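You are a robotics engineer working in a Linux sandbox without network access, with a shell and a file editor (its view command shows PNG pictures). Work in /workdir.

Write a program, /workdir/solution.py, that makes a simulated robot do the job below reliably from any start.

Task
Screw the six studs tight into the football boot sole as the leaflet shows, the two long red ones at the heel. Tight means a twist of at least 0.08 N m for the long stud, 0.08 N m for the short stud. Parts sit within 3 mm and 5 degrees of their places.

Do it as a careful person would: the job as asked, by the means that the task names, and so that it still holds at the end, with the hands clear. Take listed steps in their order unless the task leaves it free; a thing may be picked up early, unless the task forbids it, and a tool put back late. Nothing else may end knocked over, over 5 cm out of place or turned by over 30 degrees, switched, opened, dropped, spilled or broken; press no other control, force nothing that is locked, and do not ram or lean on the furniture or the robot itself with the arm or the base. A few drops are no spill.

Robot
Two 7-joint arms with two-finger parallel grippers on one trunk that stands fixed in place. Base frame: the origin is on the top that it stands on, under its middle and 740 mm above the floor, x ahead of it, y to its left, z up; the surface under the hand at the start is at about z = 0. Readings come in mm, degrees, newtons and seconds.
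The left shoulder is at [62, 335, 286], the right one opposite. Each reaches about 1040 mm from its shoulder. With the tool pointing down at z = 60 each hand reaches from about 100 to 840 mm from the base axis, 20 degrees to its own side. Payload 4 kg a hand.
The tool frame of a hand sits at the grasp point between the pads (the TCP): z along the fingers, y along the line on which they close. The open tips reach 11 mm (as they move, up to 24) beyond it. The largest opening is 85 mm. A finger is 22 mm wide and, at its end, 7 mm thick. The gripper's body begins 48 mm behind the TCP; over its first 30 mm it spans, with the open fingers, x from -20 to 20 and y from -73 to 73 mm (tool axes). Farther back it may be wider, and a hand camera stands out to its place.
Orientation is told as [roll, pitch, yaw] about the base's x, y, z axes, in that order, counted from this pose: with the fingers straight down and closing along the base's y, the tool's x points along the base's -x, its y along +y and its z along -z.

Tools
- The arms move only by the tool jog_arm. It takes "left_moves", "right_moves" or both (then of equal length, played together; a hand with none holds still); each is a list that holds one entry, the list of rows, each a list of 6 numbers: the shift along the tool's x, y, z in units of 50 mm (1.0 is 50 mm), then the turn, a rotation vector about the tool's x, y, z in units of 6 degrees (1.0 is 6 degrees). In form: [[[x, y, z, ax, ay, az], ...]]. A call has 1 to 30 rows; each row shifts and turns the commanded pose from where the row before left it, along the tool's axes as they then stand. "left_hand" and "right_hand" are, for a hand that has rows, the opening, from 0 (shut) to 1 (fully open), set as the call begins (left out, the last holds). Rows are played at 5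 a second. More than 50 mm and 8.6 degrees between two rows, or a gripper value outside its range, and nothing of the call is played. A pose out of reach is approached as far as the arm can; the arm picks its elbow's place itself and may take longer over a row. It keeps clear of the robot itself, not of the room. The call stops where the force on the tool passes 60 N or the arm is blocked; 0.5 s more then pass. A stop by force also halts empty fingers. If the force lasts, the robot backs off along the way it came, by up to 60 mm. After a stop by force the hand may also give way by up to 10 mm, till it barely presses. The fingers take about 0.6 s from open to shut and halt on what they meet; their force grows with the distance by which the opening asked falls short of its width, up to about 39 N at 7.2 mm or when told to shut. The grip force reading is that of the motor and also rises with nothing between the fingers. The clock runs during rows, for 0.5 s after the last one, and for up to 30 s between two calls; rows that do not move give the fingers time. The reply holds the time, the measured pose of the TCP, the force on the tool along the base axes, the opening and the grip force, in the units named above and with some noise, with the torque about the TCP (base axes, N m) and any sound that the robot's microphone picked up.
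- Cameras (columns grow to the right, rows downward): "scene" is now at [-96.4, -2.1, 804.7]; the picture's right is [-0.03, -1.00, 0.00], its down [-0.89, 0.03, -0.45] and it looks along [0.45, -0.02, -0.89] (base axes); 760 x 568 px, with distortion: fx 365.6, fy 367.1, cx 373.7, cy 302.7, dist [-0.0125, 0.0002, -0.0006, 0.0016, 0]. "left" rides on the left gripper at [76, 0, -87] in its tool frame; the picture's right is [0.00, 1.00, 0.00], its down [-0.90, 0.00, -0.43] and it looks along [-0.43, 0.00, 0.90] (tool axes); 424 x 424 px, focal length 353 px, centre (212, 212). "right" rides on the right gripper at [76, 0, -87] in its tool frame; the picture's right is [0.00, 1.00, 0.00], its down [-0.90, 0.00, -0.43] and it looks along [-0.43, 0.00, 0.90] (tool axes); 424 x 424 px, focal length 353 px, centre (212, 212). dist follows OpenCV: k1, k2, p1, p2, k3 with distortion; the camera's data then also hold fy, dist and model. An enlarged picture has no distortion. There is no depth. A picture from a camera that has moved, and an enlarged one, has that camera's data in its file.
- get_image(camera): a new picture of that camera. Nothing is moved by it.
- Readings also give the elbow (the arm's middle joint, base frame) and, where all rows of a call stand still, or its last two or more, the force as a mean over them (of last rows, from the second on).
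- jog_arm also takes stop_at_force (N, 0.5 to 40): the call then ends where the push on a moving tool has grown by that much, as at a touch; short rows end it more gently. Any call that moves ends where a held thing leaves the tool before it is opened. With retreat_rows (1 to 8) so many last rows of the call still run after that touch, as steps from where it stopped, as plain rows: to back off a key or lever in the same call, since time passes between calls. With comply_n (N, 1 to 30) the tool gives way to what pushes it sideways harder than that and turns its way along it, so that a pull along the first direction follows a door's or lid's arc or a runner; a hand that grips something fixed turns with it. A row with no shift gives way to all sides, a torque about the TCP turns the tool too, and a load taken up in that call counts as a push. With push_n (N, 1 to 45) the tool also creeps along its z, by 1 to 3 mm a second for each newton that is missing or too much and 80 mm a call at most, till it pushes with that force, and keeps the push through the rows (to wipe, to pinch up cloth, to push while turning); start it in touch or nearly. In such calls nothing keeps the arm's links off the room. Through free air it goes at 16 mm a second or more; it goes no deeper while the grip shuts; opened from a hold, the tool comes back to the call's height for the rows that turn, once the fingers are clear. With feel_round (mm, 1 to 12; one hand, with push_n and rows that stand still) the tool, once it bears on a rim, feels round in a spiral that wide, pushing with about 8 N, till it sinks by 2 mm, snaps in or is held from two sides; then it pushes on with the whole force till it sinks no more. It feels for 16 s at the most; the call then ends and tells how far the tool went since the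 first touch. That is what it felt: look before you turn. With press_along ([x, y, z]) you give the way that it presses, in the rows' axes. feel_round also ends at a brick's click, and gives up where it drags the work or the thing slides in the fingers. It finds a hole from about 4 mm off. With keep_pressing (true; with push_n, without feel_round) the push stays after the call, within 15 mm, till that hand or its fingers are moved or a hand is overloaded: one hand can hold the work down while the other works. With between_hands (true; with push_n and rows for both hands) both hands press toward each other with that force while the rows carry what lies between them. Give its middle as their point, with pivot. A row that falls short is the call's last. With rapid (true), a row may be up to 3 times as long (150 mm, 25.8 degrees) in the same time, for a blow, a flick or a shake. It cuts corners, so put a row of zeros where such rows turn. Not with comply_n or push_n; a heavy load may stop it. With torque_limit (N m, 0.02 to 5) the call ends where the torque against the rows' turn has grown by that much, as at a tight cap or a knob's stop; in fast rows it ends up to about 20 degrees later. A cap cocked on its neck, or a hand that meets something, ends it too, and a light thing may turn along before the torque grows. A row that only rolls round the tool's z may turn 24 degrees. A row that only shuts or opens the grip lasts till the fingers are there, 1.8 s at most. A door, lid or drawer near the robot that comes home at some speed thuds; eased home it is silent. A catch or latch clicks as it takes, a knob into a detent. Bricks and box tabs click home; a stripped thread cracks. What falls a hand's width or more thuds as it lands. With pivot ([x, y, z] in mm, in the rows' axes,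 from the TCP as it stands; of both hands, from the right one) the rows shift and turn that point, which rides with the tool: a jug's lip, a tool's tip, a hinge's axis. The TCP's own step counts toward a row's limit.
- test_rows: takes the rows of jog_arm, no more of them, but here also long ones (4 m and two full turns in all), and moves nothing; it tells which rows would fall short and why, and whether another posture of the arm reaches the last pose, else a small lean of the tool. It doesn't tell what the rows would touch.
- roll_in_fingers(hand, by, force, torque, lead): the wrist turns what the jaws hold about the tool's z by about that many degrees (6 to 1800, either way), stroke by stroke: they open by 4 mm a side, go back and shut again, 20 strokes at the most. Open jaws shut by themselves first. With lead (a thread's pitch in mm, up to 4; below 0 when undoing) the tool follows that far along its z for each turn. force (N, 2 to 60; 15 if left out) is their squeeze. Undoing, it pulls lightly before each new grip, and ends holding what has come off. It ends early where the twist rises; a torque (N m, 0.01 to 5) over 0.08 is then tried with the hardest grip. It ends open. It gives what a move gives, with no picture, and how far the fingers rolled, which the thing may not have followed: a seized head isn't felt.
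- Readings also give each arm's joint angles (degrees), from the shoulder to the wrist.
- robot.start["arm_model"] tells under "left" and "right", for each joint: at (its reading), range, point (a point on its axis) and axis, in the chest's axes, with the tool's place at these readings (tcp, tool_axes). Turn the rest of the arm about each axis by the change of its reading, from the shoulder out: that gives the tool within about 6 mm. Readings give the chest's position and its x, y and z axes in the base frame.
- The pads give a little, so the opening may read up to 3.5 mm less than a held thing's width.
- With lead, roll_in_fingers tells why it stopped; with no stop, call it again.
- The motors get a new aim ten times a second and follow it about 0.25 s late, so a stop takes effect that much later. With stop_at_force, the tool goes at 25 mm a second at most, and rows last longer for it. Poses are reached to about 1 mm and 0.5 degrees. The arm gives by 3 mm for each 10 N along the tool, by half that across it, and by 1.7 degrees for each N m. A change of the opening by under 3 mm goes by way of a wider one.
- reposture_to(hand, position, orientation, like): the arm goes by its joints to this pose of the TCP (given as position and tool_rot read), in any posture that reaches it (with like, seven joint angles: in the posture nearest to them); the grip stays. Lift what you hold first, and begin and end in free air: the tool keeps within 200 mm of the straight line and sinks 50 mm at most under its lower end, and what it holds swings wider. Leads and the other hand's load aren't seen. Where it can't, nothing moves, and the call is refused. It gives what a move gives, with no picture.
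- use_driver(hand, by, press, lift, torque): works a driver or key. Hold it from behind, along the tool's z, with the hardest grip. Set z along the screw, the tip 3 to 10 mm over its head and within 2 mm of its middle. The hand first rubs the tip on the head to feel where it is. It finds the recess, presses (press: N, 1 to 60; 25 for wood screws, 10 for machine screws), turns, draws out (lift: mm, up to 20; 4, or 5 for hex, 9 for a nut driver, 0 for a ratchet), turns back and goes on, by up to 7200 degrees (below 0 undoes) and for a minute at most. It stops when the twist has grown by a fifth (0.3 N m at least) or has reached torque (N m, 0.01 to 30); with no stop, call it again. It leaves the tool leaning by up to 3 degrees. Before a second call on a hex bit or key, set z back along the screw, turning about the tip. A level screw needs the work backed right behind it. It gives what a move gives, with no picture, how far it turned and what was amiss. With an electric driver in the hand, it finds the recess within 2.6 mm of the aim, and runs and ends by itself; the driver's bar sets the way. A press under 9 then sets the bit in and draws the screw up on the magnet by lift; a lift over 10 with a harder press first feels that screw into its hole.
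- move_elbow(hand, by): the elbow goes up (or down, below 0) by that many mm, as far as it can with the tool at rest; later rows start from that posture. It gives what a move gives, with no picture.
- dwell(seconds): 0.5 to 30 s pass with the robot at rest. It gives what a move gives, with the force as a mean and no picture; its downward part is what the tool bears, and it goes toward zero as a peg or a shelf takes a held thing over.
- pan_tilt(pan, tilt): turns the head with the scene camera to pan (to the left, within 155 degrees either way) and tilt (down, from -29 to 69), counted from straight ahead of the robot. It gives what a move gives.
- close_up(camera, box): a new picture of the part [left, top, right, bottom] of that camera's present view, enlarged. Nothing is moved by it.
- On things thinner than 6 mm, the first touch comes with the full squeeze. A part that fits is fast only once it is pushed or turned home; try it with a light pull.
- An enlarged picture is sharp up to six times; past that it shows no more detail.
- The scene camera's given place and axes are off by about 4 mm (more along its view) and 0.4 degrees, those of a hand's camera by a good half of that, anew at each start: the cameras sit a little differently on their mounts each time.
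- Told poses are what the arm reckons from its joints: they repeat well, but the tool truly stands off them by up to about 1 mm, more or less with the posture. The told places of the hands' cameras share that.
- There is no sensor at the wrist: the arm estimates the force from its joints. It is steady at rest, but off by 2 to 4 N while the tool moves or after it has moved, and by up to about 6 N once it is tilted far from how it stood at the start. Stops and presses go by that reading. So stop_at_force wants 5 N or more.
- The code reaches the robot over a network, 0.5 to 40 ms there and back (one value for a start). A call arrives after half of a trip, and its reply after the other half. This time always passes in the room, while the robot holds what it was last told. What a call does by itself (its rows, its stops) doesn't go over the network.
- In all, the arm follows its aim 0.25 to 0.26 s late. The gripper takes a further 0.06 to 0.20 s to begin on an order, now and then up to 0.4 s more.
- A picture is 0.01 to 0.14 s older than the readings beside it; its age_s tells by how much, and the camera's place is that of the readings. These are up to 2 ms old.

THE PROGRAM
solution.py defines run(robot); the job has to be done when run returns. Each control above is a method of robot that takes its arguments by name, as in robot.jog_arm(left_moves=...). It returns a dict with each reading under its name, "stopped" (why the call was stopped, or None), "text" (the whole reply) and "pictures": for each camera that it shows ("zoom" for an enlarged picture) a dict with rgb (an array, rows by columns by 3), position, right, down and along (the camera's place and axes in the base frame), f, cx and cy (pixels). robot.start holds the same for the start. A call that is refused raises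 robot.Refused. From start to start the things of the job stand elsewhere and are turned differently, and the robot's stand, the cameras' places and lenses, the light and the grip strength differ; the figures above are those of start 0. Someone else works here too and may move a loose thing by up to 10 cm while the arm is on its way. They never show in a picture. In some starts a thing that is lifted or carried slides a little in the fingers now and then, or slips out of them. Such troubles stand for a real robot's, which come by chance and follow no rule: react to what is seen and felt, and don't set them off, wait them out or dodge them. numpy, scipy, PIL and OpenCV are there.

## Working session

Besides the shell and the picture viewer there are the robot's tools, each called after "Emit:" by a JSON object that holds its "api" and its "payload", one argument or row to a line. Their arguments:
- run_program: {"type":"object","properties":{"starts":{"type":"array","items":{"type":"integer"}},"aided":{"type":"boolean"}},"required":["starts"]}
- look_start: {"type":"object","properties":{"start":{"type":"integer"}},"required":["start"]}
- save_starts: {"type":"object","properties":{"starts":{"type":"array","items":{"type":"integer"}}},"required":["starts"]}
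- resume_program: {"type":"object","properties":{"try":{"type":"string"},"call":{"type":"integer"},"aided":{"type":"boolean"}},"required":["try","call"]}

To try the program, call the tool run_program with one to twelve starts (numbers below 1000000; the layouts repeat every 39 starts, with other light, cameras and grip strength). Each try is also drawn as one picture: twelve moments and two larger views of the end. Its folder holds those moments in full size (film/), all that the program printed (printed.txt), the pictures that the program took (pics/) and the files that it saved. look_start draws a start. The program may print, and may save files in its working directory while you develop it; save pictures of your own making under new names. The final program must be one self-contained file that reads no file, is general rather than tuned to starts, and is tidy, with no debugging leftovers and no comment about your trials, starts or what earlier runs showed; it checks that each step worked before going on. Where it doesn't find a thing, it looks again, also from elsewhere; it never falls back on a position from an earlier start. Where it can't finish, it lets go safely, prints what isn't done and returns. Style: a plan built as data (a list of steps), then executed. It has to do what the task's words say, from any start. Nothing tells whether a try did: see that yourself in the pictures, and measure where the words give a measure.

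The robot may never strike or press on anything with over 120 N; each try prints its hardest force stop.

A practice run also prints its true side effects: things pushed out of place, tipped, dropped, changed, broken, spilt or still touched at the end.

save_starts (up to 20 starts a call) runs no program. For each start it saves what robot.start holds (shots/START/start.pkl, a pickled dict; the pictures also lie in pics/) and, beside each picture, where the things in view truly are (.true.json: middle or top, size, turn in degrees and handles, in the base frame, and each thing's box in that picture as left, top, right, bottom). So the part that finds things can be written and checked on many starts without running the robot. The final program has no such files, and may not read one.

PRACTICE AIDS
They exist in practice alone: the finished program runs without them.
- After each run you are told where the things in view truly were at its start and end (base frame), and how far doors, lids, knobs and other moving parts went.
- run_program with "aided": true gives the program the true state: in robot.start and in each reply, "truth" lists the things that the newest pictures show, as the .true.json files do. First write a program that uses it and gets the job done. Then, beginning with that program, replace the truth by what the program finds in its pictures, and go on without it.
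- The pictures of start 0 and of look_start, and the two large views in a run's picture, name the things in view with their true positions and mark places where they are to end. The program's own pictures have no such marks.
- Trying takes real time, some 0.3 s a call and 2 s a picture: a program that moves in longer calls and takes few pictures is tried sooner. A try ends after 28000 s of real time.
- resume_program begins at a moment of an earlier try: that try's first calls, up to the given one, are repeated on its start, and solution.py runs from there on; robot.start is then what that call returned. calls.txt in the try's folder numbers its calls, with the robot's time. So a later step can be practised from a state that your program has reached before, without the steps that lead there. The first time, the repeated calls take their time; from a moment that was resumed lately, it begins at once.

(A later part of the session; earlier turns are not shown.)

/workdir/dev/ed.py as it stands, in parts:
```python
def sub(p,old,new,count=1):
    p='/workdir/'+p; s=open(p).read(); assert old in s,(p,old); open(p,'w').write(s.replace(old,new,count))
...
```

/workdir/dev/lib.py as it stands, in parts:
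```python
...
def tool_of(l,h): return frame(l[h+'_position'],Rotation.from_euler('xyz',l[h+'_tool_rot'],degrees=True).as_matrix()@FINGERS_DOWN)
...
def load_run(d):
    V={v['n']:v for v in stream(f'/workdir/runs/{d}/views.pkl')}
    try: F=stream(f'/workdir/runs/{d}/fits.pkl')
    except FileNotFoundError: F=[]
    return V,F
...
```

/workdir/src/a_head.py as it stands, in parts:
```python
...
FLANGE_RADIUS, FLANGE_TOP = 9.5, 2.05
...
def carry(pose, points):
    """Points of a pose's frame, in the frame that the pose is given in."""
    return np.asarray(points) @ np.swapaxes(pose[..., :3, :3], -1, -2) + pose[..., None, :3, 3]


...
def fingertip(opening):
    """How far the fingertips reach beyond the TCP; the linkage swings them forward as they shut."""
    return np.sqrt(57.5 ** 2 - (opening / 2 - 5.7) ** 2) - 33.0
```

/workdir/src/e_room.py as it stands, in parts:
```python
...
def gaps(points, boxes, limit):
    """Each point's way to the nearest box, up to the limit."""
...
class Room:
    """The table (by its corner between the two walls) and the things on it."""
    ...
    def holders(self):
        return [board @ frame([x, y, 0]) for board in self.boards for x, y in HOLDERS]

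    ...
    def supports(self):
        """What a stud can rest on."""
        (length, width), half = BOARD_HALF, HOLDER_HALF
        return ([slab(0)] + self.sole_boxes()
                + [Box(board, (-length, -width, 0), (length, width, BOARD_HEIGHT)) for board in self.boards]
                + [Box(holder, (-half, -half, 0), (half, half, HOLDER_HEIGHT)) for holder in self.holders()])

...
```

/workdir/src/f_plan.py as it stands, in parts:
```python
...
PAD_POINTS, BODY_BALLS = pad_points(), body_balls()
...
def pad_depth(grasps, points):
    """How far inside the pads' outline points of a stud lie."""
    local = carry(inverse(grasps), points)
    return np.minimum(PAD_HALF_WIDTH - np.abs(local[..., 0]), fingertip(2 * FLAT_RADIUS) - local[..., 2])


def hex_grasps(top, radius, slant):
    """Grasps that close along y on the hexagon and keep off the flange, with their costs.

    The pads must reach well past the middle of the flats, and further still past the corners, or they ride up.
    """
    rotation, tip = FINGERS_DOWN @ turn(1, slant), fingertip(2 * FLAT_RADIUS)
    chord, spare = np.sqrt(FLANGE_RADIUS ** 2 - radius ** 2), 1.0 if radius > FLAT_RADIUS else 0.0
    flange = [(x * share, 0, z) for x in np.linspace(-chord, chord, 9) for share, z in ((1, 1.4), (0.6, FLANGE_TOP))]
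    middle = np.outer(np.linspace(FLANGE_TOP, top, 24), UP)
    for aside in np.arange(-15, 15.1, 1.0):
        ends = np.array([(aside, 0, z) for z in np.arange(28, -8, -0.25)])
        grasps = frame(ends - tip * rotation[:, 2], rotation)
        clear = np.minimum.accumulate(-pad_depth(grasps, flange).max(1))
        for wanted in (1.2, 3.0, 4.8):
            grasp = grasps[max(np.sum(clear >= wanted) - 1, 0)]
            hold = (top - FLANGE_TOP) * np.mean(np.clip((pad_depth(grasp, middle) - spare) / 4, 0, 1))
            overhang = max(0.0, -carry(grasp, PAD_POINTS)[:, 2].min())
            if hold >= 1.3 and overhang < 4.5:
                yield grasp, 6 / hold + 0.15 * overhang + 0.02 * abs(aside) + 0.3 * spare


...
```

```bash
cd /workdir; cat > /tmp/a.py <<'E'
exec(open('/workdir/dev/lib.py').read())
V,F=load_run('021_start40')
v=V[11]; print(v['room']['boards'], v['truth'])
r=Room(**{k:(x if k!='studs' else []) for k,x in v['room'].items()})
T=tool_of(v['readings'],'right'); T[:3,3]=[381,-338.2,36.9]; print(T)
for op in (26,20,17,0):
    tip=fingertip(op)
    P=np.array([(x,s*(op/2+t),tip) for x in (-11,11) for s in(-1,1) for t in (0,7)])
    W=carry(T,P); print(op,'z',W[:,2], 'gap holders',gaps(W,r.supports()[-6:],30))
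print(gaps(carry(T,PAD_POINTS),r.supports(),30).min())
for h in r.holders(): print(h[:2,3])
E
python /tmp/a.py; grep -n 'repo r\|jog_ r' runs/021_start40/log.txt | sed -n 10,40p | cut -c1-150
```

```text
[array([[  1.  ,   0.08,  -0.  , 297.6 ],
       [ -0.08,   1.  ,   0.  , 444.57],
       [  0.  ,  -0.  ,   1.  ,  -0.  ],
       [  0.  ,   0.  ,   0.  ,   1.  ]]), array([[   0.84,   -0.55,   -0.  ,  338.66],
       [   0.55,    0.84,    0.  , -298.85],
       [   0.  ,   -0.  ,    1.  ,    0.  ],
       [   0.  ,    0.  ,    0.  ,    1.  ]])] [{'name': 'boot sole', 'centre': [243.0, 131.0, 29.0], 'size': [273.0, 110.0, 58.0], 'yaw': 166.0, 'tilt': 0, 'foot_top_z': [0.0, 58.0]}, {'name': 'long stud', 'centre': [373.0, -326.0, 18.0], 'size': [19.0, 19.0, 24.0], 'yaw': -53.0, 'tilt': 98, 'foot_top_z': [6.0, 29.0]}, {'name': 'long stud', 'centre': [230.0, 473.0, 21.0], 'size': [19.0, 19.0, 24.0], 'yaw': -24.0, 'tilt': 0, 'foot_top_z': [9.0, 34.0]}, {'name': 'short stud', 'centre': [286.0, 300.0, 9.0], 'size': [19.0, 19.0, 20.0], 'yaw': -38.0, 'tilt': 102, 'foot_top_z': [-6.0, 23.0]}, {'name': 'short stud', 'centre': [182.0, -152.0, 10.0], 'size': [19.0, 19.0, 20.0], 'yaw': -151.0, 'tilt': 0, 'foot_top_z': [0.0, 20.0]}, {'name': 'short stud', 'centre': [443.0, 429.0, 10.0], 'size': [19.0, 19.0, 20.0], 'yaw': 156.0, 'tilt': 0, 'foot_top_z': [0.0, 20.0]}, {'name': 'short stud', 'centre': [165.0, -319.0, 10.0], 'size': [19.0, 19.0, 20.0], 'yaw': -93.0, 'tilt': 0, 'foot_top_z': [0.0, 20.0]}, {'name': 'second stud board', 'centre': [339.0, -298.0, 11.0], 'size': [200.0, 180.0, 21.0], 'yaw': -57.0, 'tilt': 0, 'foot_top_z': [0.0, 21.0]}]
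[[   0.57   -0.8    -0.18  381.  ]
 [  -0.77   -0.6     0.24 -338.2 ]
 [  -0.3     0.     -0.95   36.9 ]
 [   0.      0.      0.      1.  ]]
26 z [17.26 17.25 17.31 17.32 10.65 10.64 10.69 10.7 ] gap holders [17.7  17.29 19.24 12.25 30.   30.   20.44 13.45]
20 z [16.98 16.97 17.01 17.02 10.36 10.35 10.4  10.41] gap holders [17.78 17.38 22.23 15.24 30.   30.   23.43 16.44]
17 z [16.89 16.88 16.92 16.93 10.28 10.27 10.31 10.32] gap holders [17.84 17.44 23.72 16.73 30.   30.   24.93 17.94]
0 z [17.11 17.1  17.11 17.12 10.5  10.48 10.5  10.51] gap holders [19.79 17.99 19.79 23.61 30.   30.   30.   26.43]
1.2140427
[337.46 441.2 ]
[262.45 497.72]
[254.02 398.08]
[ 372.09 -276.88]
[ 278.19 -278.76]
[ 333.11 -362.33]
49:   60.4    jog_ r [ 386.2 -339.8  131.8] tilt 17.4 F [-1.1, 3.0, 1.4] w 26.0  stops so far: 1, the hardest at 60 N
50:   62.7    repo r [ 534.2 -345.2  451.9] tilt 23.8 F [0.2, 0.1, -1.0] w 26.0  stops so far: 1, the hardest at 60 N dq 3 q [ -9.   6.  -2.  79.  -7.
51:   64.9    repo r [ 376.1 -329.   810.1] tilt 59.9 F [1.3, -2.0, -0.2] w 26.0  stops so far: 1, the hardest at 60 N dq 1 q [ -1. -15.   0.  45.  -1
150:  334.0    repo r [ 354.8 -323.3  173.7] tilt 0.2 F [0.9, 0.1, 0.8] w 26.0  stops so far: 1, the hardest at 60 N dq 1 q [  0.   9.  -1. 124.   0. 
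161:  343.2    repo r [ 376.7 -335.5  131.7] tilt 13.2 F [-1.6, 3.0, 0.8] w 26.0  stops so far: 1, the hardest at 60 N dq 1 q [-10.  22.   1. 118. -14
162:  346.7    jog_ r [ 377.5 -333.9   65.2] tilt 13.2 F [-1.1, 2.8, 1.6] w 26.0  stops so far: 1, the hardest at 60 N
164:  348.7    jog_ r [ 376.9 -333.9   45. ] tilt 13.3 F [-1.2, 2.7, 2.5] w 26.0  stops so far: 1, the hardest at 60 N
165:  350.1    jog_ r [ 376.7 -334.    37.8] tilt 13.5 F [-0.4, 2.5, 0.9] w 26.0  stops so far: 1, the hardest at 60 N
166:  351.6    jog_ r [ 377.9 -334.1   40.1] tilt 13.4 F [-1.1, 1.3, 7.0] w 15.5  stops so far: 1, the hardest at 60 N
167:  352.6    jog_ r [ 377.3 -334.3   56. ] tilt 13.4 F [0.1, 2.7, 2.5] w 0.0 stopped in row 3 (right hand): the held thing left the tool; the comman
171:  355.6    jog_ r [ 376.4 -334.4   55.5] tilt 13.5 F [-1.1, 2.4, 1.7] w 26.0  stops so far: 1, the hardest at 60 N
172:  357.7    jog_ r [ 376.2 -334.   131.4] tilt 13.5 F [-0.2, 1.9, 0.9] w 26.0  stops so far: 1, the hardest at 60 N
173:  360.3    repo r [ 532.2 -338.8  453.3] tilt 25.9 F [-0.1, -0.4, -1.0] w 26.0  stops so far: 1, the hardest at 60 N dq 3 q [ -8.   4.  -2.  82.  
174:  362.6    repo r [ 376.1 -328.8  810.2] tilt 59.9 F [0.8, -2.1, -1.3] w 26.0  stops so far: 1, the hardest at 60 N dq 0 q [ -0. -15.  -0.  45.  -
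188:  371.4    repo r [ 353.3 -322.   173.5] tilt 0.3 F [0.0, 1.3, -0.1] w 26.0  stops so far: 1, the hardest at 60 N dq 1 q [  2.   9.   0. 125.  -0.
199:  384.8    repo r [ 377.3 -335.7  131.4] tilt 13.7 F [-2.4, 2.6, 1.0] w 26.0  stops so far: 1, the hardest at 60 N dq 3 q [-13.  22.  -3. 118. -12
200:  387.8    jog_ r [ 378.1 -336.1   77. ] tilt 13.2 F [-0.4, 2.3, 1.4] w 26.0  stops so far: 1, the hardest at 60 N
202:  390.3    jog_ r [ 376.1 -333.1   45.9] tilt 13.6 F [-0.4, 2.0, 1.0] w 26.0  stops so far: 1, the hardest at 60 N
203:  391.8    jog_ r [ 376.8 -332.3   37.1] tilt 13.2 F [-0.8, 3.8, 1.7] w 26.0  stops so far: 1, the hardest at 60 N
204:  393.5    jog_ r [ 376.5 -332.7   38.3] tilt 13.2 F [-2.0, 2.4, 4.2] w 15.3  stops so far: 1, the hardest at 60 N
205:  395.0    jog_ r [ 376.  -331.6   80.4] tilt 13.1 F [-0.3, 1.9, 1.2] w 0.0  stops so far: 1, the hardest at 60 N
209:  397.6    jog_ r [ 375.9 -331.6   80.3] tilt 13.2 F [-0.4, 2.7, 1.1] w 26.0  stops so far: 1, the hardest at 60 N
210:  399.3    jog_ r [ 375.7 -331.7  131.3] tilt 13.1 F [-0.5, 2.1, -0.5] w 26.0  stops so far: 1, the hardest at 60 N
211:  403.6    repo r [ 532.8 -338.6  453.6] tilt 26.0 F [0.6, -0.3, -1.7] w 26.0  stops so far: 1, the hardest at 60 N dq 2 q [-4.  4.  1. 82. -6. 70
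212:  407.8    repo r [ 376.  -328.9  809.9] tilt 59.8 F [0.2, -2.1, -1.9] w 26.0  stops so far: 1, the hardest at 60 N dq 0 q [ -0. -15.  -0.  44.   
226:  415.8    repo r [ 362.  -338.9  174. ] tilt 0.2 F [0.5, 1.5, 0.3] w 26.0  stops so far: 1, the hardest at 60 N dq 1 q [ -1.  10.   1. 123.  -1. 
237:  426.7    repo r [ 377.7 -349.7  130.7] tilt 8.0 F [-0.6, 2.4, 0.9] w 26.0  stops so far: 1, the hardest at 60 N dq 0 q [ 12.  19.  30. 126. -26.
238:  430.3    jog_ r [ 378.3 -349.4   63.7] tilt 8.0 F [-0.5, 0.9, 1.9] w 26.0  stops so far: 1, the hardest at 60 N
240:  432.3    jog_ r [ 377.6 -347.9   43.7] tilt 8.0 F [0.5, 1.1, 1.9] w 26.0  stops so far: 1, the hardest at 60 N
241:  433.7    jog_ r [ 378.5 -348.9   35.9] tilt 8.0 F [0.1, 1.7, 2.6] w 26.0  stops so far: 1, the hardest at 60 N
242:  435.2    jog_ r [ 378.4 -348.9   35.8] tilt 8.0 F [0.0, 2.5, 2.3] w 16.8  stops so far: 1, the hardest at 60 N
```

```bash
cd /workdir; cat dev/picks.py; python dev/picks.py 021 | cut -c1-190; python dev/picks.py 018 | cut -c1-190
```

```text
import sys,re,glob
for d in sorted(sum([glob.glob(f'/workdir/runs/{a}_start*') for a in sys.argv[1:]],[])):
    L=open(d+'/log.txt').read().split('\n')
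    for i,l in enumerate(L):
        if 'planned' in l:
            rest=[]
            for m in L[i+1:]:
                if '>> recover' in m or '>> set_in' in m or '>> put_down' in m or '>> seat' in m: break
                rest.append(m)
            v=[m for m in rest if ' view ' in m]
            if not v: continue
            k=rest.index(v[0]); js=[m for m in rest[k:] if 'jog_' in m]
            tilt=float(re.search(r'tilt ([\d.]+)',v[0]).group(1))
            if tilt<8: continue
            def g(m): 
                r=re.search(r'\[(.*?)\] tilt ([\d.]+) F \[(.*?)\] w ([\d.]+)',m); return float(r[1].split()[2]),float(r[2]),float(r[3].split(',')[2]),float(r[4])
            s=''
            if len(js)>=3: a,b=g(js[1]),g(js[2]); s=f'tt {a[1]:.0f} z {a[0]} dz {b[0]-a[0]:.1f} F {a[2]} {b[2]} w {b[3]}'
            ld=[m for m in rest if '   load' in m]
            print(d.split('start')[1],v[0].split()[2],v[0].split()[3],f'tilt {tilt:.0f}',l.split('planned')[1],'|',s,'|',ld[0].split('load')[1] if ld else 'FAIL')
40 11 long tilt 99  right 4.3 [-14.55   0.    23.99] slant 80.0 spin 60.0 | tt 18 z 36.9 dz 8.2 F 2.9 2.5 w 0.0 | FAIL
40 29 long tilt 99  right 4.8 [-14.71   0.    22.75] slant 85.0 spin 0.0 | tt 14 z 37.8 dz 2.3 F 0.9 7.0 w 15.5 | FAIL
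40 36 long tilt 98  right 3.5 [14.71 -0.   22.75] slant -85.0 spin 60.0 | tt 13 z 37.1 dz 1.2 F 1.7 4.2 w 15.3 | FAIL
40 43 long tilt 98  right 4.0 [-14.5   -0.    19.47] slant 90.0 spin 0.0 | tt 8 z 35.9 dz -0.1 F 2.6 2.3 w 16.8 |  [-15.12   0.27  19.5 ] slant 90.4 side -0.1
40 51 long tilt 98  left 2.5 [-14.59  -0.    19.18] slant 95.0 spin 60.0 | tt 3 z 27.6 dz 0.0 F -0.6 -0.4 w 16.8 |  [-14.07  -0.16  18.81] slant 94.9 side 0.1
40 56 long tilt 35  left 2.2 [-1.71  0.   29.17] slant 20.0 spin 30.0 | tt 17 z 32.4 dz 0.2 F -0.7 -0.1 w 14.8 |  [-2.16 -0.08 29.66] slant 19.4 side 0.2
40 101 short tilt 102  right 4.0 [-14.74  -0.    18.83] slant 100.0 spin 60.0 | tt 2 z 28.1 dz 0.0 F 1.2 0.7 w 16.8 |  [-15.26   0.12  18.59] slant 100.1 side 0.3
40 109 short tilt 102  right 5.0 [-14.68   0.    20.18] slant 95.0 spin 60.0 | tt 7 z 27.7 dz 0.8 F 2.6 1.2 w 16.8 |  [-15.43   0.18  20.13] slant 94.8 side 0.2
40 114 short tilt 36  right 2.7 [ 5.39 -0.   28.47] slant 10.0 spin 30.0 | tt 26 z 33.4 dz 0.0 F 0.1 0.1 w 14.8 |  [ 4.99  0.27 28.48] slant 9.2 side -0.0
46 30 long tilt 94  right 3.5 [-14.61   0.    22.19] slant 95.0 spin 30.0 | tt 16 z 40.0 dz 0.0 F 1.2 1.1 w 14.8 |  [-14.84  -0.06  22.44] slant 95.2 side 0.0
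46 35 long tilt 35  right 2.0 [-3.12 -0.   29.89] slant 30.0 spin 30.0 | tt 10 z 34.3 dz 0.0 F 2.0 1.9 w 14.8 |  [-3.4  -0.25 30.4 ] slant 29.6 side 0.3
46 52 long tilt 36  left 7.3 [ 0.19 -0.   32.48] slant -40.0 spin 30.0 | tt 27 z 34.7 dz -0.4 F -1.0 0.8 w 14.8 |  [ 0.1   0.29 32.9 ] slant -40.6 side -0.1
50 11 long tilt 99  right 5.7 [-0.31 -0.   29.27] slant -35.0 spin 60.0 | tt 63 z 31.2 dz 0.0 F 1.5 1.4 w 16.8 |  [ 0.5   0.12 29.36] slant -35.0 side 0.2
50 55 short tilt 102  right 4.0 [-14.74   0.    18.83] slant 100.0 spin 0.0 | tt 2 z 28.3 dz 0.2 F 1.7 1.7 w 16.8 |  [-15.1    0.12  19.06] slant 100.4 side -0.4
50 60 short tilt 35  left 3.2 [-3.02  0.   28.65] slant -15.0 spin 30.0 | tt 22 z 33.6 dz 0.1 F -0.1 0.2 w 14.8 |  [-3.47  0.22 29.12] slant -14.4 side -0.1
50 71 short tilt 103  left 3.9 [-14.68   0.    20.18] slant 95.0 spin 0.0 | tt 7 z 37.2 dz -0.1 F 1.1 1.0 w 16.8 |  [-14.59   0.05  20.26] slant 95.8 side -0.3
50 79 short tilt 35  right 2.5 [12.15  0.   27.87] slant -35.0 spin 30.0 | tt 9 z 33.3 dz -0.1 F 1.9 1.8 w 14.8 |  [11.92 -0.08 27.93] slant -35.3 side -0.1
54 44 short tilt 179  right 4.5 [-6.21  0.   19.41] slant 160.0 spin 30.0 | tt 20 z 30.3 dz 0.0 F 1.0 1.2 w 18.8 |  [-6.41 -0.12 19.8 ] slant 160.2 side -0.8
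54 49 short tilt 102  right 3.5 [-14.74   0.    18.83] slant 100.0 spin 60.0 | tt 2 z 28.7 dz -0.1 F 0.4 0.3 w 16.8 |  [-14.59  -0.24  19.16] slant 100.1 side 0.1
54 55 short tilt 36  right 2.6 [ 1.99  0.   28.63] slant 15.0 spin 30.0 | tt 21 z 32.4 dz -0.1 F 1.1 0.8 w 14.8 |  [ 1.47 -0.06 28.76] slant 14.9 side 0.2
55 66 short tilt 102  left 3.4 [-14.74  -0.    18.83] slant 100.0 spin 0.0 | tt 2 z 36.1 dz 0.0 F 1.7 1.5 w 16.7 |  [-15.39  -0.04  14.59] slant 84.3 side -0.1
55 71 short tilt 36  left 3.0 [ 3.02  0.   28.65] slant 15.0 spin 30.0 | tt 22 z 33.3 dz 0.0 F 1.1 1.2 w 14.8 |  [ 2.24  0.27 29.07] slant 14.8 side 0.0
55 79 short tilt 179  left 5.2 [ 0.39  0.   19.52] slant -140.0 spin 30.0 | tt 40 z 29.1 dz 0.3 F 3.9 4.0 w 18.7 |  [ 0.34 -0.1  19.65] slant -140.9 side 1.8
55 87 short tilt 179  left 5.0 [ 0.39  0.   19.52] slant -140.0 spin 30.0 | tt 40 z 29.3 dz 0.2 F 3.5 4.5 w 18.7 |  [ 0.14 -0.09 19.44] slant -141.2 side -1.2
55 94 short tilt 180  left 5.7 [-5.48 -0.   19.67] slant -120.0 spin 30.0 | tt 60 z 28.9 dz 0.0 F 2.2 2.1 w 18.7 |  [-5.59 -0.15 19.66] slant -120.1 side -0.5
55 99 short tilt 102  left 3.6 [-14.74   0.    18.83] slant 100.0 spin 0.0 | tt 2 z 27.5 dz 0.0 F 2.8 4.2 w 16.7 |  [-15.28   0.25  18.1 ] slant 100.8 side -0.2
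55 104 short tilt 35  left 2.9 [-5.39  0.   28.47] slant -10.0 spin 30.0 | tt 26 z 33.3 dz 0.0 F 1.5 1.4 w 14.8 |  [-6.07 -0.   28.33] slant -10.3 side -0.8
57 31 long tilt 99  left 7.9 [-5.98 -0.   29.88] slant 55.0 spin 60.0 | tt 44 z 27.1 dz -0.1 F 2.5 2.3 w 16.7 |  [-5.39 -0.21 29.01] slant 54.2 side 0.1
57 42 short tilt 102  left 5.6 [-5.54 -0.   20.36] slant -50.0 spin 60.0 | tt 52 z 25.9 dz 0.2 F 1.8 2.4 w 18.8 |  [-5.41  0.1  20.29] slant -49.1 side -1.3
57 47 short tilt 102  left 3.6 [-14.74   0.    18.83] slant 100.0 spin 0.0 | tt 2 z 28.2 dz -0.1 F 0.1 0.0 w 16.7 |  [-14.65  -0.12  18.91] slant 100.4 side -0.1
57 63 short tilt 102  left 3.6 [-14.74  -0.    18.83] slant 100.0 spin 60.0 | tt 3 z 28.2 dz 0.0 F 1.6 1.5 w 16.7 |  [-15.23  -0.24  19.56] slant 99.3 side 0.1
57 72 short tilt 35  left 3.1 [-3.02  0.   28.65] slant -15.0 spin 30.0 | tt 21 z 33.4 dz 0.2 F 1.3 1.9 w 14.8 |  [-3.05  0.05 29.4 ] slant -15.1 side -1.1
57 94 short tilt 102  right 4.1 [-14.68   0.    20.18] slant 95.0 spin 60.0 | tt 7 z 27.8 dz 0.0 F 2.1 2.1 w 16.7 |  [-14.73  -0.13  19.45] slant 95.2 side 0.1
57 100 short tilt 36  right 2.8 [ 3.02  0.   28.65] slant 15.0 spin 30.0 | tt 21 z 33.7 dz 0.0 F 2.0 0.9 w 14.8 |  [ 2.45 -0.05 28.65] slant 15.5 side -0.7
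59 11 long tilt 98  right 4.8 [-14.55  -0.    23.99] slant 80.0 spin 60.0 | tt 18 z 28.1 dz 1.4 F -0.6 1.8 w 15.9 |  [-14.68  -0.63  25.75] slant 79.8 side 1.5
59 66 short tilt 102  left 4.9 [-14.68  -0.    20.18] slant 95.0 spin 0.0 | tt 8 z 27.3 dz -0.1 F -0.2 -0.3 w 16.7 |  [-14.78   0.06  20.35] slant 94.8 side 0.2
59 71 short tilt 36  left 2.8 [-3.02  0.   28.65] slant -15.0 spin 30.0 | tt 21 z 32.3 dz 0.0 F 0.9 1.3 w 14.9 |  [-3.03  0.2  28.17] slant -14.0 side -1.4
63 22 long tilt 94  right 3.3 [-14.61  -0.    22.19] slant 95.0 spin 30.0 | tt 15 z 39.5 dz 0.1 F 1.2 1.3 w 14.7 |  [-14.29  -0.15  21.69] slant 94.9 side 0.4
63 28 long tilt 41  right 2.3 [ 0.43  0.   29.15] slant 20.0 spin 30.0 | tt 22 z 34.5 dz 0.1 F 0.3 0.7 w 14.7 |  [ 0.47  0.08 31.28] slant 14.9 side 0.1
63 39 short tilt 102  right 3.7 [-14.74   0.    18.83] slant 100.0 spin 0.0 | tt 2 z 28.2 dz -0.1 F 1.8 1.3 w 16.8 |  [-14.62  -0.13  18.76] slant 99.9 side -0.2
63 66 short tilt 35  right 6.0 [-2.43  0.   29.69] slant 25.0 spin 30.0 | tt 24 z 32.5 dz 0.3 F 0.5 2.5 w 14.7 |  [-2.86  0.29 30.35] slant 25.5 side -0.5
63 77 short tilt 36  left 3.2 [-5.39  0.   28.47] slant -10.0 spin 30.0 | tt 26 z 33.7 dz 0.0 F 1.3 1.5 w 14.7 |  [-5.65 -0.09 29.1 ] slant -9.9 side -0.2
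63 88 short tilt 102  left 4.7 [-14.68   0.    20.18] slant 95.0 spin 60.0 | tt 7 z 27.9 dz 0.0 F 3.4 3.4 w 16.8 |  [-14.72   0.09  20.25] slant 95.8 side 0.2
63 93 short tilt 36  left 2.9 [ 0.6   0.   29.05] slant -20.0 spin 30.0 | tt 17 z 33.5 dz 0.1 F 1.3 2.2 w 14.7 |  [ 0.37 -0.18 30.05] slant -19.9 side 0.2
65 44 short tilt 103  left 9.8 [-1.56  0.   29.23] slant -35.0 spin 60.0 | tt 68 z 31.5 dz -0.1 F -0.1 0.4 w 16.8 |  [-1.84  0.38 29.38] slant -34.8 side -0.5
65 66 short tilt 102  left 4.9 [-14.68  -0.    20.18] slant 95.0 spin 0.0 | tt 5 z 27.8 dz 0.0 F -0.2 0.1 w 16.8 |  [-15.15   0.26  20.02] slant 96.6 side 0.1
65 71 short tilt 36  left 2.9 [11.55  0.   28.49] slant -30.0 spin 30.0 | tt 10 z 32.9 dz -0.1 F -0.7 0.1 w 14.9 |  [10.9   0.13 28.51] slant -30.8 side 0.1
66 29 long tilt 98  right 3.6 [-14.71  -0.    22.75] slant 85.0 spin 60.0 | tt 13 z 29.2 dz 1.8 F 1.6 4.6 w 16.0 |  [-13.88   0.52  23.89] slant 85.6 side -1.0
66 74 short tilt 102  right 4.0 [-14.68  -0.    20.18] slant 95.0 spin 0.0 | tt 7 z 27.7 dz 0.1 F -0.5 -0.2 w 16.8 |  [-14.12  -0.15  19.75] slant 94.8 side 0.3
66 80 short tilt 36  right 2.7 [ 3.02  0.   28.65] slant 15.0 spin 30.0 | tt 21 z 33.1 dz 0.1 F 0.6 0.9 w 14.8 | FAIL
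66 87 short tilt 102  right 3.5 [-14.74   0.    18.83] slant 100.0 spin 0.0 | tt 2 z 27.9 dz -0.1 F 0.4 0.5 w 16.8 |  [-14.76  -0.13  17.55] slant 99.9 side 0.0
66 93 short tilt 35  right 3.0 [-5.39  0.   28.47] slant -10.0 spin 30.0 | tt 26 z 33.5 dz 0.0 F 1.8 1.2 w 14.8 |  [-4.64 -0.37 28.36] slant -10.2 side -0.1
68 68 short tilt 102  right 6.7 [-5.61  0.   20.43] slant -40.0 spin 60.0 | tt 62 z 24.6 dz 0.0 F 1.1 1.1 w 18.6 |  [-5.51  0.03 21.62] slant -39.8 side -0.1
68 73 short tilt 35  right 2.9 [ 0.6  -0.   29.05] slant -20.0 spin 30.0 | tt 17 z 33.1 dz 0.5 F 0.7 1.5 w 14.8 |  [-0.05 -0.12 29.62] slant -20.0 side 0.4
72 22 long tilt 180  left 4.8 [ 0.46  0.   19.59] slant -130.0 spin 60.0 | tt 50 z 31.1 dz 0.1 F -3.0 -2.7 w 18.7 |  [ 0.35 -0.43 19.74] slant -129.8 side -0.7
72 27 long tilt 99  left 2.5 [-16.54  -0.    17.5 ] slant 100.0 spin 60.0 | tt 2 z 27.9 dz 0.1 F -0.3 0.3 w 16.7 |  [-15.64  -0.09  17.91] slant 100.5 side -0.4
72 32 long tilt 36  left 2.3 [-3.12 -0.   29.89] slant 30.0 spin 30.0 | tt 10 z 34.9 dz -0.1 F 1.5 1.5 w 14.7 |  [-3.91 -0.22 30.25] slant 29.8 side 0.4
72 65 short tilt 102  right 3.6 [-14.74   0.    18.83] slant 100.0 spin 60.0 | tt 2 z 27.3 dz 0.1 F 1.4 1.0 w 16.7 |  [-14.24   0.16  18.14] slant 100.2 side -0.3
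72 70 short tilt 36  right 2.7 [ 3.02 -0.   28.65] slant 15.0 spin 30.0 | tt 22 z 32.9 dz 0.2 F 0.4 0.2 w 14.7 |  [ 2.97  0.12 28.89] slant 14.6 side 0.4
41 10 long tilt 99  left 3.4 [-14.59   0.    19.18] slant 95.0 spin 60.0 | tt 4 z 27.9 dz 0.1 F 1.0 1.0 w 16.8 |  [-13.89   0.05  19.5 ] slant 94.5 side 0.1
41 15 long tilt 36  left 2.1 [ 3.44 -0.   29.49] slant -25.0 spin 30.0 | tt 13 z 33.7 dz 0.1 F 1.9 1.9 w 14.8 |  [ 3.36 -0.2  30.16] slant -24.7 side 1.2
41 34 long tilt 99  left 3.1 [-14.59   0.    19.18] slant 95.0 spin 0.0 | tt 3 z 28.0 dz -0.1 F 2.4 1.5 w 16.8 |  [-14.5   -0.01  19.19] slant 95.0 side -0.1
41 39 long tilt 36  left 2.1 [ 3.44  0.   29.49] slant -25.0 spin 30.0 | tt 13 z 33.5 dz 0.0 F 2.1 2.1 w 14.8 |  [ 3.4  -0.03 29.86] slant -24.9 side -0.3
41 83 short tilt 180  left 4.6 [ 6.21  0.   19.41] slant -160.0 spin 30.0 | tt 20 z 39.6 dz 0.2 F 2.5 5.0 w 18.8 |  [ 6.36 -0.16 20.78] slant -158.4 side -0.7
41 89 short tilt 102  left 3.5 [-14.74   0.    18.83] slant 100.0 spin 60.0 | tt 3 z 28.5 dz 0.2 F 2.4 3.0 w 16.8 |  [-15.19   0.15  19.87] slant 99.5 side -0.3
41 147 short tilt 102  left 4.1 [-14.74   0.    18.83] slant 100.0 spin 60.0 | tt 2 z 28.0 dz -0.1 F 3.4 3.1 w 16.8 |  [-15.31   0.02  18.65] slant 100.3 side 0.1
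41 152 short tilt 35  left 2.9 [-3.02  0.   28.65] slant -15.0 spin 30.0 | tt 21 z 33.6 dz 0.0 F 1.5 1.4 w 14.8 |  [-3.13 -0.07 28.79] slant -15.0 side 0.1
50 11 long tilt 99  right 5.7 [-0.31  0.   29.27] slant -35.0 spin 60.0 | tt 63 z 31.8 dz 0.0 F 1.3 0.7 w 16.8 | FAIL
50 29 long tilt 99  right 4.6 [-14.55   0.    23.99] slant 80.0 spin 0.0 | tt 18 z 36.4 dz 1.4 F 1.3 3.8 w 16.3 |  [-14.62  -0.69  25.32] slant 80.4 side 1.7
50 50 long tilt 94  right 6.1 [-14.52  -0.    21.2 ] slant 95.0 spin 0.0 | tt 15 z 29.7 dz -0.2 F 2.1 -0.2 w 16.8 |  [-14.99  -0.02  20.56] slant 94.5 side -0.4
50 63 long tilt 99  right 7.7 [-14.55  -0.    23.99] slant 80.0 spin 60.0 | tt 18 z 27.5 dz 2.9 F 2.4 4.4 w 15.1 |  [-14.08   0.48  25.92] slant 79.4 side -1.4
50 68 long tilt 36  right 2.1 [-3.12 -0.   29.89] slant 30.0 spin 30.0 | tt 10 z 34.6 dz -0.1 F 1.4 1.6 w 14.8 |  [-3.93  0.1  30.41] slant 29.9 side -0.0
50 90 short tilt 102  right 3.9 [-14.74   0.    18.83] slant 100.0 spin 0.0 | tt 2 z 27.4 dz -0.1 F 2.9 3.0 w 16.8 |  [-14.66  -0.05  17.69] slant 100.3 side -0.2
50 98 short tilt 102  left 3.4 [-14.74  -0.    18.83] slant 100.0 spin 60.0 | tt 2 z 28.0 dz -0.1 F 1.0 0.9 w 16.8 |  [-15.24  -0.11  18.24] slant 101.1 side 0.5
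50 104 short tilt 36  left 3.0 [11.55 -0.   28.49] slant -30.0 spin 30.0 | tt 10 z 33.0 dz 0.0 F 1.7 0.4 w 14.8 |  [11.15  0.13 28.46] slant -30.0 side 0.2
50 115 short tilt 103  left 4.0 [-14.68   0.    20.18] slant 95.0 spin 0.0 | tt 7 z 37.7 dz 0.1 F 0.6 0.6 w 17.2 |  [-15.03   0.19  21.07] slant 94.3 side -0.9
50 120 short tilt 36  left 3.1 [11.55  0.   28.49] slant -30.0 spin 30.0 | tt 10 z 33.4 dz 0.2 F -0.2 0.5 w 14.8 |  [11.62 -0.12 29.52] slant -29.4 side 1.2
51 32 short tilt 102  left 3.7 [-14.74   0.    18.83] slant 100.0 spin 0.0 | tt 3 z 28.0 dz 0.0 F 0.5 0.6 w 16.8 |  [-14.54   0.06  18.88] slant 99.4 side -0.0
51 53 short tilt 102  left 3.7 [-14.74   0.    18.83] slant 100.0 spin 60.0 | tt 2 z 27.6 dz -0.1 F -0.6 -0.8 w 16.8 |  [-14.91   0.09  18.53] slant 99.5 side 0.0
51 58 short tilt 36  right 2.7 [ 3.02  0.   28.65] slant 15.0 spin 30.0 | tt 21 z 32.6 dz 0.0 F -0.5 -0.4 w 14.8 |  [ 3.06 -0.17 28.6 ] slant 14.9 side 1.1
51 69 short tilt 44  right 3.6 [ 1.45  0.   29.26] slant 20.0 spin 30.0 | tt 25 z 42.8 dz 0.0 F -1.4 -1.5 w 14.8 |  [ 0.95 -0.4  30.02] slant 21.3 side 1.2
51 90 short tilt 102  right 3.4 [-14.74  -0.    18.83] slant 100.0 spin 60.0 | tt 2 z 27.4 dz 0.0 F -2.3 -1.2 w 16.8 |  [-15.69   0.03  18.48] slant 100.3 side 0.2
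51 95 short tilt 36  right 2.7 [ 5.39  0.   28.47] slant 10.0 spin 30.0 | tt 26 z 33.1 dz -0.1 F -0.3 1.1 w 14.8 |  [ 5.   -0.08 28.83] slant 9.4 side 1.1
53 46 short tilt 102  left 5.7 [-14.5    0.    21.47] slant 90.0 spin 0.0 | tt 12 z 27.6 dz 0.0 F 0.2 0.7 w 16.8 |  [-14.57  -0.31  21.47] slant 90.3 side -0.6
53 51 short tilt 36  left 2.9 [ 3.02  0.   28.65] slant 15.0 spin 30.0 | tt 22 z 33.0 dz 0.0 F 2.0 2.3 w 14.8 |  [ 2.73 -0.38 28.97] slant 15.0 side 0.3
6 44 short tilt 102  right 3.4 [-14.68  -0.    20.18] slant 95.0 spin 0.0 | tt 7 z 37.3 dz 0.0 F -2.3 -2.5 w 16.8 |  [-15.42  -0.06  20.43] slant 95.6 side -0.3
6 49 short tilt 32  right 2.6 [ 3.7   0.   28.06] slant 5.0 spin 30.0 | tt 20 z 32.7 dz -0.1 F 0.9 0.6 w 14.8 |  [ 2.9   0.42 28.47] slant 15.2 side -2.6
6 64 short tilt 51  left 4.0 [-13.79   0.    26.95] slant 45.0 spin 0.0 | tt 13 z 42.3 dz -0.6 F 2.3 1.7 w 16.8 |  [-15.01  -0.16  26.66] slant 48.1 side 0.9
61 44 short tilt 179  left 4.9 [ 0.39  0.   19.52] slant -140.0 spin 30.0 | tt 40 z 29.0 dz 0.0 F 2.5 3.0 w 18.9 |  [ 0.2   0.3  19.82] slant -140.4 side 0.5
61 49 short tilt 102  left 3.5 [-14.74   0.    18.83] slant 100.0 spin 60.0 | tt 3 z 27.9 dz -0.1 F 3.9 2.7 w 16.6 |  [-14.81   0.08  19.05] slant 99.8 side -0.0
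61 54 short tilt 36  left 3.0 [ 3.02  0.   28.65] slant 15.0 spin 30.0 | tt 22 z 34.0 dz -0.4 F 1.4 2.9 w 14.7 |  [ 3.35  0.04 28.72] slant 15.0 side 0.6
62 30 long tilt 98  left 6.5 [-0.31  0.   29.27] slant -35.0 spin 60.0 | tt 63 z 23.3 dz 0.0 F 1.0 0.9 w 16.8 |  [-0.24  0.2  29.87] slant -35.1 side 0.0
62 50 short tilt 180  left 5.0 [ 0.39  0.   19.52] slant -140.0 spin 30.0 | tt 40 z 28.9 dz 0.2 F 0.3 -0.1 w 18.7 |  [ 0.61 -0.14 19.77] slant -140.2 side 0.4
62 55 short tilt 102  left 3.5 [-14.74  -0.    18.83] slant 100.0 spin 0.0 | tt 2 z 28.0 dz 0.0 F 0.5 0.7 w 16.8 |  [-14.51   0.03  18.7 ] slant 100.0 side -0.2
62 63 short tilt 102  left 3.9 [-14.74   0.    18.83] slant 100.0 spin 0.0 | tt 2 z 28.1 dz -0.1 F -0.5 0.1 w 16.8 |  [-15.22  -0.14  19.04] slant 100.3 side -0.0
62 68 short tilt 36  left 2.9 [11.55  0.   28.49] slant -30.0 spin 30.0 | tt 10 z 32.7 dz -0.1 F -0.1 -0.5 w 14.8 |  [11.83 -0.2  28.41] slant -30.1 side 0.6
62 90 short tilt 102  right 3.7 [-14.74   0.    18.83] slant 100.0 spin 0.0 | tt 2 z 28.3 dz -0.1 F -1.3 -1.2 w 16.8 |  [-14.49   0.01  18.81] slant 100.1 side 0.2
62 95 short tilt 36  left 2.9 [12.15  0.   27.87] slant -35.0 spin 30.0 | tt 9 z 33.1 dz -0.1 F -1.1 -0.7 w 14.8 |  [11.84  0.04 28.08] slant -34.9 side -0.2
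62 133 short tilt 102  left 5.7 [-14.68  -0.    20.18] slant 95.0 spin 60.0 | tt 7 z 28.2 dz 0.0 F 0.1 1.4 w 16.8 |  [-14.39  -0.12  20.21] slant 95.2 side 0.1
62 138 short tilt 36  left 2.9 [12.15  0.   27.87] slant -35.0 spin 30.0 | tt 9 z 32.9 dz 0.1 F 0.8 0.8 w 14.8 |  [11.79 -0.24 27.9 ] slant -34.8 side 0.5
62 148 short tilt 102  left 4.3 [-14.74   0.    18.83] slant 100.0 spin 0.0 | tt 2 z 28.4 dz 0.0 F 0.5 0.3 w 16.8 |  [-14.65  -0.02  19.06] slant 100.1 side -0.0
62 154 short tilt 36  left 2.8 [-12.88   0.    27.38] slant 40.0 spin 30.0 | tt 10 z 34.2 dz -0.1 F 0.6 0.2 w 14.8 |  [-13.67   0.05  27.28] slant 40.1 side 0.2
62 162 short tilt 102  left 4.2 [-14.68   0.    20.18] slant 95.0 spin 60.0 | tt 7 z 27.8 dz -0.1 F 1.0 1.1 w 16.8 |  [-15.23  -0.17  19.81] slant 96.1 side 0.6
62 167 short tilt 36  left 2.9 [12.88 -0.   27.38] slant -40.0 spin 30.0 | tt 10 z 33.5 dz 0.1 F 1.2 1.6 w 14.8 |  [12.24  0.06 27.69] slant -39.0 side -1.0
63 23 long tilt 94  right 3.5 [-14.61   0.    22.19] slant 95.0 spin 30.0 | tt 16 z 40.0 dz 0.0 F 0.5 0.5 w 14.7 |  [-14.49  -0.15  22.17] slant 95.2 side -0.3
63 28 long tilt 36  right 2.2 [-1.71 -0.   29.17] slant 20.0 spin 30.0 | tt 17 z 33.6 dz 0.1 F 1.1 1.2 w 14.7 |  [-1.68  0.03 30.17] slant 19.6 side -0.1
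63 36 long tilt 99  right 4.1 [-14.55   0.    23.99] slant 80.0 spin 60.0 | tt 16 z 28.0 dz 2.3 F -0.4 2.6 w 15.1 |  [-15.17   0.61  24.51] slant 84.1 side -1.0
63 41 long tilt 35  right 2.1 [-3.44 -0.   29.49] slant 25.0 spin 30.0 | tt 13 z 32.9 dz 1.3 F 1.5 0.4 w 14.7 |  [-3.78 -0.04 30.15] slant 24.9 side 0.3
63 74 short tilt 102  left 3.2 [-14.74   0.    18.83] slant 100.0 spin 0.0 | tt 2 z 27.4 dz 0.0 F 1.9 1.2 w 16.8 |  [-15.31  -0.03  18.27] slant 100.5 side 0.3
63 79 short tilt 36  left 3.0 [-11.55   0.    28.49] slant 30.0 spin 30.0 | tt 10 z 32.4 dz 0.0 F 1.7 0.1 w 14.7 |  [-11.97   0.4   28.03] slant 32.7 side 1.0
73 40 short tilt 44  right 3.0 [ 3.02  0.   28.65] slant 15.0 spin 30.0 | tt 30 z 41.8 dz 0.1 F 1.2 1.3 w 14.8 |  [ 2.86 -0.01 29.64] slant 14.8 side -1.4
73 76 short tilt 102  right 3.8 [-14.74  -0.    18.83] slant 100.0 spin 0.0 | tt 2 z 36.7 dz -0.1 F 1.3 0.9 w 16.8 |  [-14.27  -0.07  18.02] slant 100.6 side -0.3
73 81 short tilt 24  right 2.3 [ 0.69  0.   28.05] slant 5.0 spin 30.0 |  | FAIL
73 88 short tilt 35  right 3.0 [-5.39  0.   28.47] slant -10.0 spin 30.0 | tt 26 z 33.0 dz -0.2 F 3.1 2.0 w 14.8 |  [-5.48 -0.54 27.39] slant -10.0 side 0.3
76 35 long tilt 98  right 2.1 [-14.59  -0.    19.18] slant 95.0 spin 60.0 | tt 3 z 28.0 dz -0.1 F -0.2 -0.1 w 16.8 |  [-14.68  -0.15  18.7 ] slant 94.7 side -0.2
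76 40 long tilt 36  right 2.0 [ 1.71  0.   29.17] slant -20.0 spin 30.0 | tt 17 z 33.2 dz -0.1 F 1.0 0.8 w 14.8 |  [ 2.08  0.02 29.72] slant -20.2 side 0.0
76 51 short tilt 102  right 3.7 [-14.74   0.    18.83] slant 100.0 spin 60.0 | tt 2 z 27.6 dz 0.0 F 1.4 1.1 w 16.8 |  [-14.96  -0.16  17.6 ] slant 100.2 side 0.5
76 56 short tilt 36  right 2.9 [-3.02  0.   28.65] slant -15.0 spin 30.0 | tt 21 z 33.1 dz 0.0 F -1.7 -1.5 w 14.8 |  [-2.76 -0.14 28.48] slant -15.0 side 0.6
76 80 short tilt 43  right 3.2 [-8.36  0.   28.26] slant 5.0 spin 30.0 | tt 48 z 40.9 dz 0.0 F 0.4 0.6 w 14.8 |  [-8.45 -0.06 28.49] slant 5.1 side -0.1
76 93 short tilt 102  right 4.3 [-14.68   0.    20.18] slant 95.0 spin 60.0 | tt 6 z 27.3 dz 3.0 F 0.4 3.2 w 15.1 |  [-14.92   0.14  22.64] slant 91.5 side 0.2
76 98 short tilt 36  right 2.6 [ 3.02  0.   28.65] slant 15.0 spin 30.0 | tt 21 z 33.9 dz -0.1 F 1.3 1.2 w 14.8 |  [ 3.05  0.04 29.35] slant 15.1 side 0.1
```

```bash
cd /workdir; cat dev/complete.py; cat dev/ed.py; nproc
```

```text
exec(open('/workdir/dev/world.py').read())
def desc(st,stud):
    if st.hand is None: return '-'
    G=inverse(st.tool)@stud.pose
    return f"{st.hand[0]} {st.cost:.1f} G{G[:3,3].round(1)} sl {np.degrees(np.arctan2(G[0,2],-G[2,2])):.0f} sp {heading(inverse(G)[:3,1])%60:.0f} tt {angle_between(st.tool[:3,2],-UP):.0f}"
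def random_stud(room,old,rng,tilt=None):
    kind=old.kind
    while True:
        t=tilt if tilt is not None else rng.choice([36,102 if kind=='short' else 98,102 if kind=='short' else 98,180,0])
        R=turn(2,rng.uniform(0,360))@turn(1,t)@turn(2,90 if 90<t<110 else rng.uniform(0,60))
        a=rng.uniform(0,6.3); p=old.pose[:3,3]+rng.uniform(20,100)*np.array([np.cos(a),np.sin(a),0]); p[2]=0
        h=room.height(p[None])[0]
        if h>10: continue
        P=frame(p,R); P[2,3]=h-lowest_point(kind,frame(rotation=R))[2]
        pts=carry(P,STUD_SHAPES[kind].edges[:,:3])
        if gaps(pts,room.obstacles(old)+[rod(np.array([0,s*335,0.]),np.array([0,s*335,300.]),56) for s in (1,-1)],5).min()<-0.3 or room.inside_table(p)<25: continue
        if np.ptp(room.height(pts))>0: continue
        return Stud(kind,P,True)
if __name__=='__main__':
  bad=[]
  for s in map(int,sys.argv[2:]):
    room,P,J,d=truth_world(s); rng=np.random.default_rng(s)
    orig=list(room.studs)
    for k in range(int(sys.argv[1])):
        old=orig[rng.integers(len(orig))]; stud=random_stud(room,old,rng); room.studs=[x for x in orig if x is not old]+[stud]
        socks=['heel 1','heel 2'] if stud.kind=='long' else ['toe 1']
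        vp=cheapest(P.viewpoint(h,stud.middle,250) for h in HANDS).cost
        a=P.direct(stud,socks); b=(np.inf,Stroke())
        if a[0]>11: b=P.relayed(stud,P.rests(stud.kind,stud))
        ok=np.isfinite(min(a[0],b[0]))
        print('OK ' if ok and np.isfinite(vp) else 'BAD',s,stud.kind,stud.pose[:3,3].round(),f'tilt {angle_between(stud.pose[:3,2],UP):.0f} az {heading(stud.pose[:3,2]):.0f} vp {vp:.1f} D {a[0]:.1f} R {b[0]:.1f}',desc(min(a,b,key=lambda w:w[0])[1],stud),'' if ok else [len(P.pickups(h,stud)) for h in HANDS],flush=True)
        if not ok: pickle.dump((s,[(x.kind,x.pose) for x in room.studs]),open(f'/tmp/bad_{s}_{k}.pkl','wb'))
        room.studs=orig
def sub(p,old,new,count=1):
    p='/workdir/'+p; s=open(p).read(); assert old in s,(p,old); open(p,'w').write(s.replace(old,new,count))
def between(p,a,b,new):
    p='/workdir/'+p; s=open(p).read(); i=s.index(a); j=s.index(b,i) if b else len(s); open(p,'w').write(s[:i]+new+s[j:])
2
```

```bash
cd /workdir; export OMP_NUM_THREADS=1 OPENBLAS_NUM_THREADS=1; cp -r src /tmp/src_before; (timeout 500 python dev/complete.py 6 0 1 2 3 4 5 6 7 8 9 10 11 12 13 14 15 > /tmp/before.txt 2>&1 &) ; sleep 15
python - <<'E'
exec(open('/workdir/dev/ed.py').read())
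sub('src/e_room.py','''            hold = (top - FLANGE_TOP) * np.mean(np.clip((pad_depth(grasp, middle) - spare) / 4, 0, 1))
            overhang = max(0.0, -carry(grasp, PAD_POINTS)[:, 2].min())
            if hold >= 1.3 and overhang < 4.5:
''','''            depths = pad_depth(grasp, middle)
            hold = (top - FLANGE_TOP) * np.mean(np.clip((depths - spare) / 4, 0, 1))
            overhang = max(0.0, -carry(grasp, PAD_POINTS)[:, 2].min())
            if hold >= 1.3 and depths.max() >= 3.5 * spare and overhang < 4.5:
''')
E
timeout 500 python dev/complete.py 6 0 1 2 3 4 5 6 7 8 9 10 11 12 13 14 15 > /tmp/after.txt 2>&1; wc -l /tmp/before.txt /tmp/after.txt; grep -c BAD /tmp/before.txt /tmp/after.txt; diff /tmp/before.txt /tmp/after.txt | cut -c1-170
```

```text
   96 /tmp/before.txt
   96 /tmp/after.txt
  192 total
/tmp/before.txt:8
/tmp/after.txt:8Traceback (most recent call last):
  File "<stdin>", line 2, in <module>
  File "<string>", line 2, in sub
AssertionError: ('/workdir/src/e_room.py', '            hold = (top - FLANGE_TOP) * np.mean(np.clip((pad_depth(grasp, middle) - spare) / 4, 0, 1))\n            overhang = max(0.0, -carry(grasp, PAD_POINTS)[:, 2].min())\n            if hold >= 1.3 and overhang < 4.5:\n')
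```

```bash
cd /workdir; export OMP_NUM_THREADS=1 OPENBLAS_NUM_THREADS=1
python - <<'E'
exec(open('/workdir/dev/ed.py').read())
sub('src/f_plan.py','''            hold = (top - FLANGE_TOP) * np.mean(np.clip((pad_depth(grasp, middle) - spare) / 4, 0, 1))
            overhang = max(0.0, -carry(grasp, PAD_POINTS)[:, 2].min())
            if hold >= 1.3 and overhang < 4.5:
''','''            depths = pad_depth(grasp, middle)
            hold = (top - FLANGE_TOP) * np.mean(np.clip((depths - spare) / 4, 0, 1))
            overhang = max(0.0, -carry(grasp, PAD_POINTS)[:, 2].min())
            if hold >= 1.3 and depths.max() >= 3.5 * spare and overhang < 4.5:
''')
E
timeout 500 python dev/complete.py 6 0 1 2 3 4 5 6 7 8 9 10 11 12 13 14 15 > /tmp/after.txt 2>&1; wc -l /tmp/before.txt /tmp/after.txt; grep -c BAD /tmp/before.txt /tmp/after.txt; diff /tmp/before.txt /tmp/after.txt | cut -c1-170; grep BAD /tmp/after.txt | cut -c1-150
```

```text
   96 /tmp/before.txt
   96 /tmp/after.txt
  192 total
/tmp/before.txt:8
/tmp/after.txt:8
48c48
< OK  7 short [ 76. -31.  10.] tilt 102 az -43 vp 1.2 D inf R 13.2 l 6.5 G[-14.5   0.   21.5] sl 90 sp 0 tt 12 
---
> OK  7 short [ 76. -31.  10.] tilt 102 az -43 vp 1.2 D inf R 15.7 l 6.8 G[-5.5  0.  20.4] sl -50 sp 60 tt 52 
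BAD 0 short [  96. -312.    6.] tilt 0 az 0 vp 7.3 D inf R inf - [0, 0]
BAD 4 short [161. -85.  10.] tilt 102 az -71 vp 0.8 D inf R inf - [0, 0]
BAD 6 short [270. -79.  10.] tilt 102 az 124 vp 0.8 D inf R inf - [0, 0]
BAD 6 short [205. 475.  19.] tilt 102 az -87 vp 0.9 D inf R inf - [0, 0]
BAD 8 short [ 129. -347.   10.] tilt 102 az -138 vp 1.5 D inf R inf - [0, 0]
BAD 8 short [151. 335.  10.] tilt 102 az 48 vp 1.1 D inf R inf - [0, 0]
BAD 11 short [  84. -329.    6.] tilt 36 az -76 vp 8.1 D inf R inf - [0, 0]
BAD 11 short [ 137. -343.   10.] tilt 102 az 127 vp 1.2 D inf R inf - [0, 0]
```

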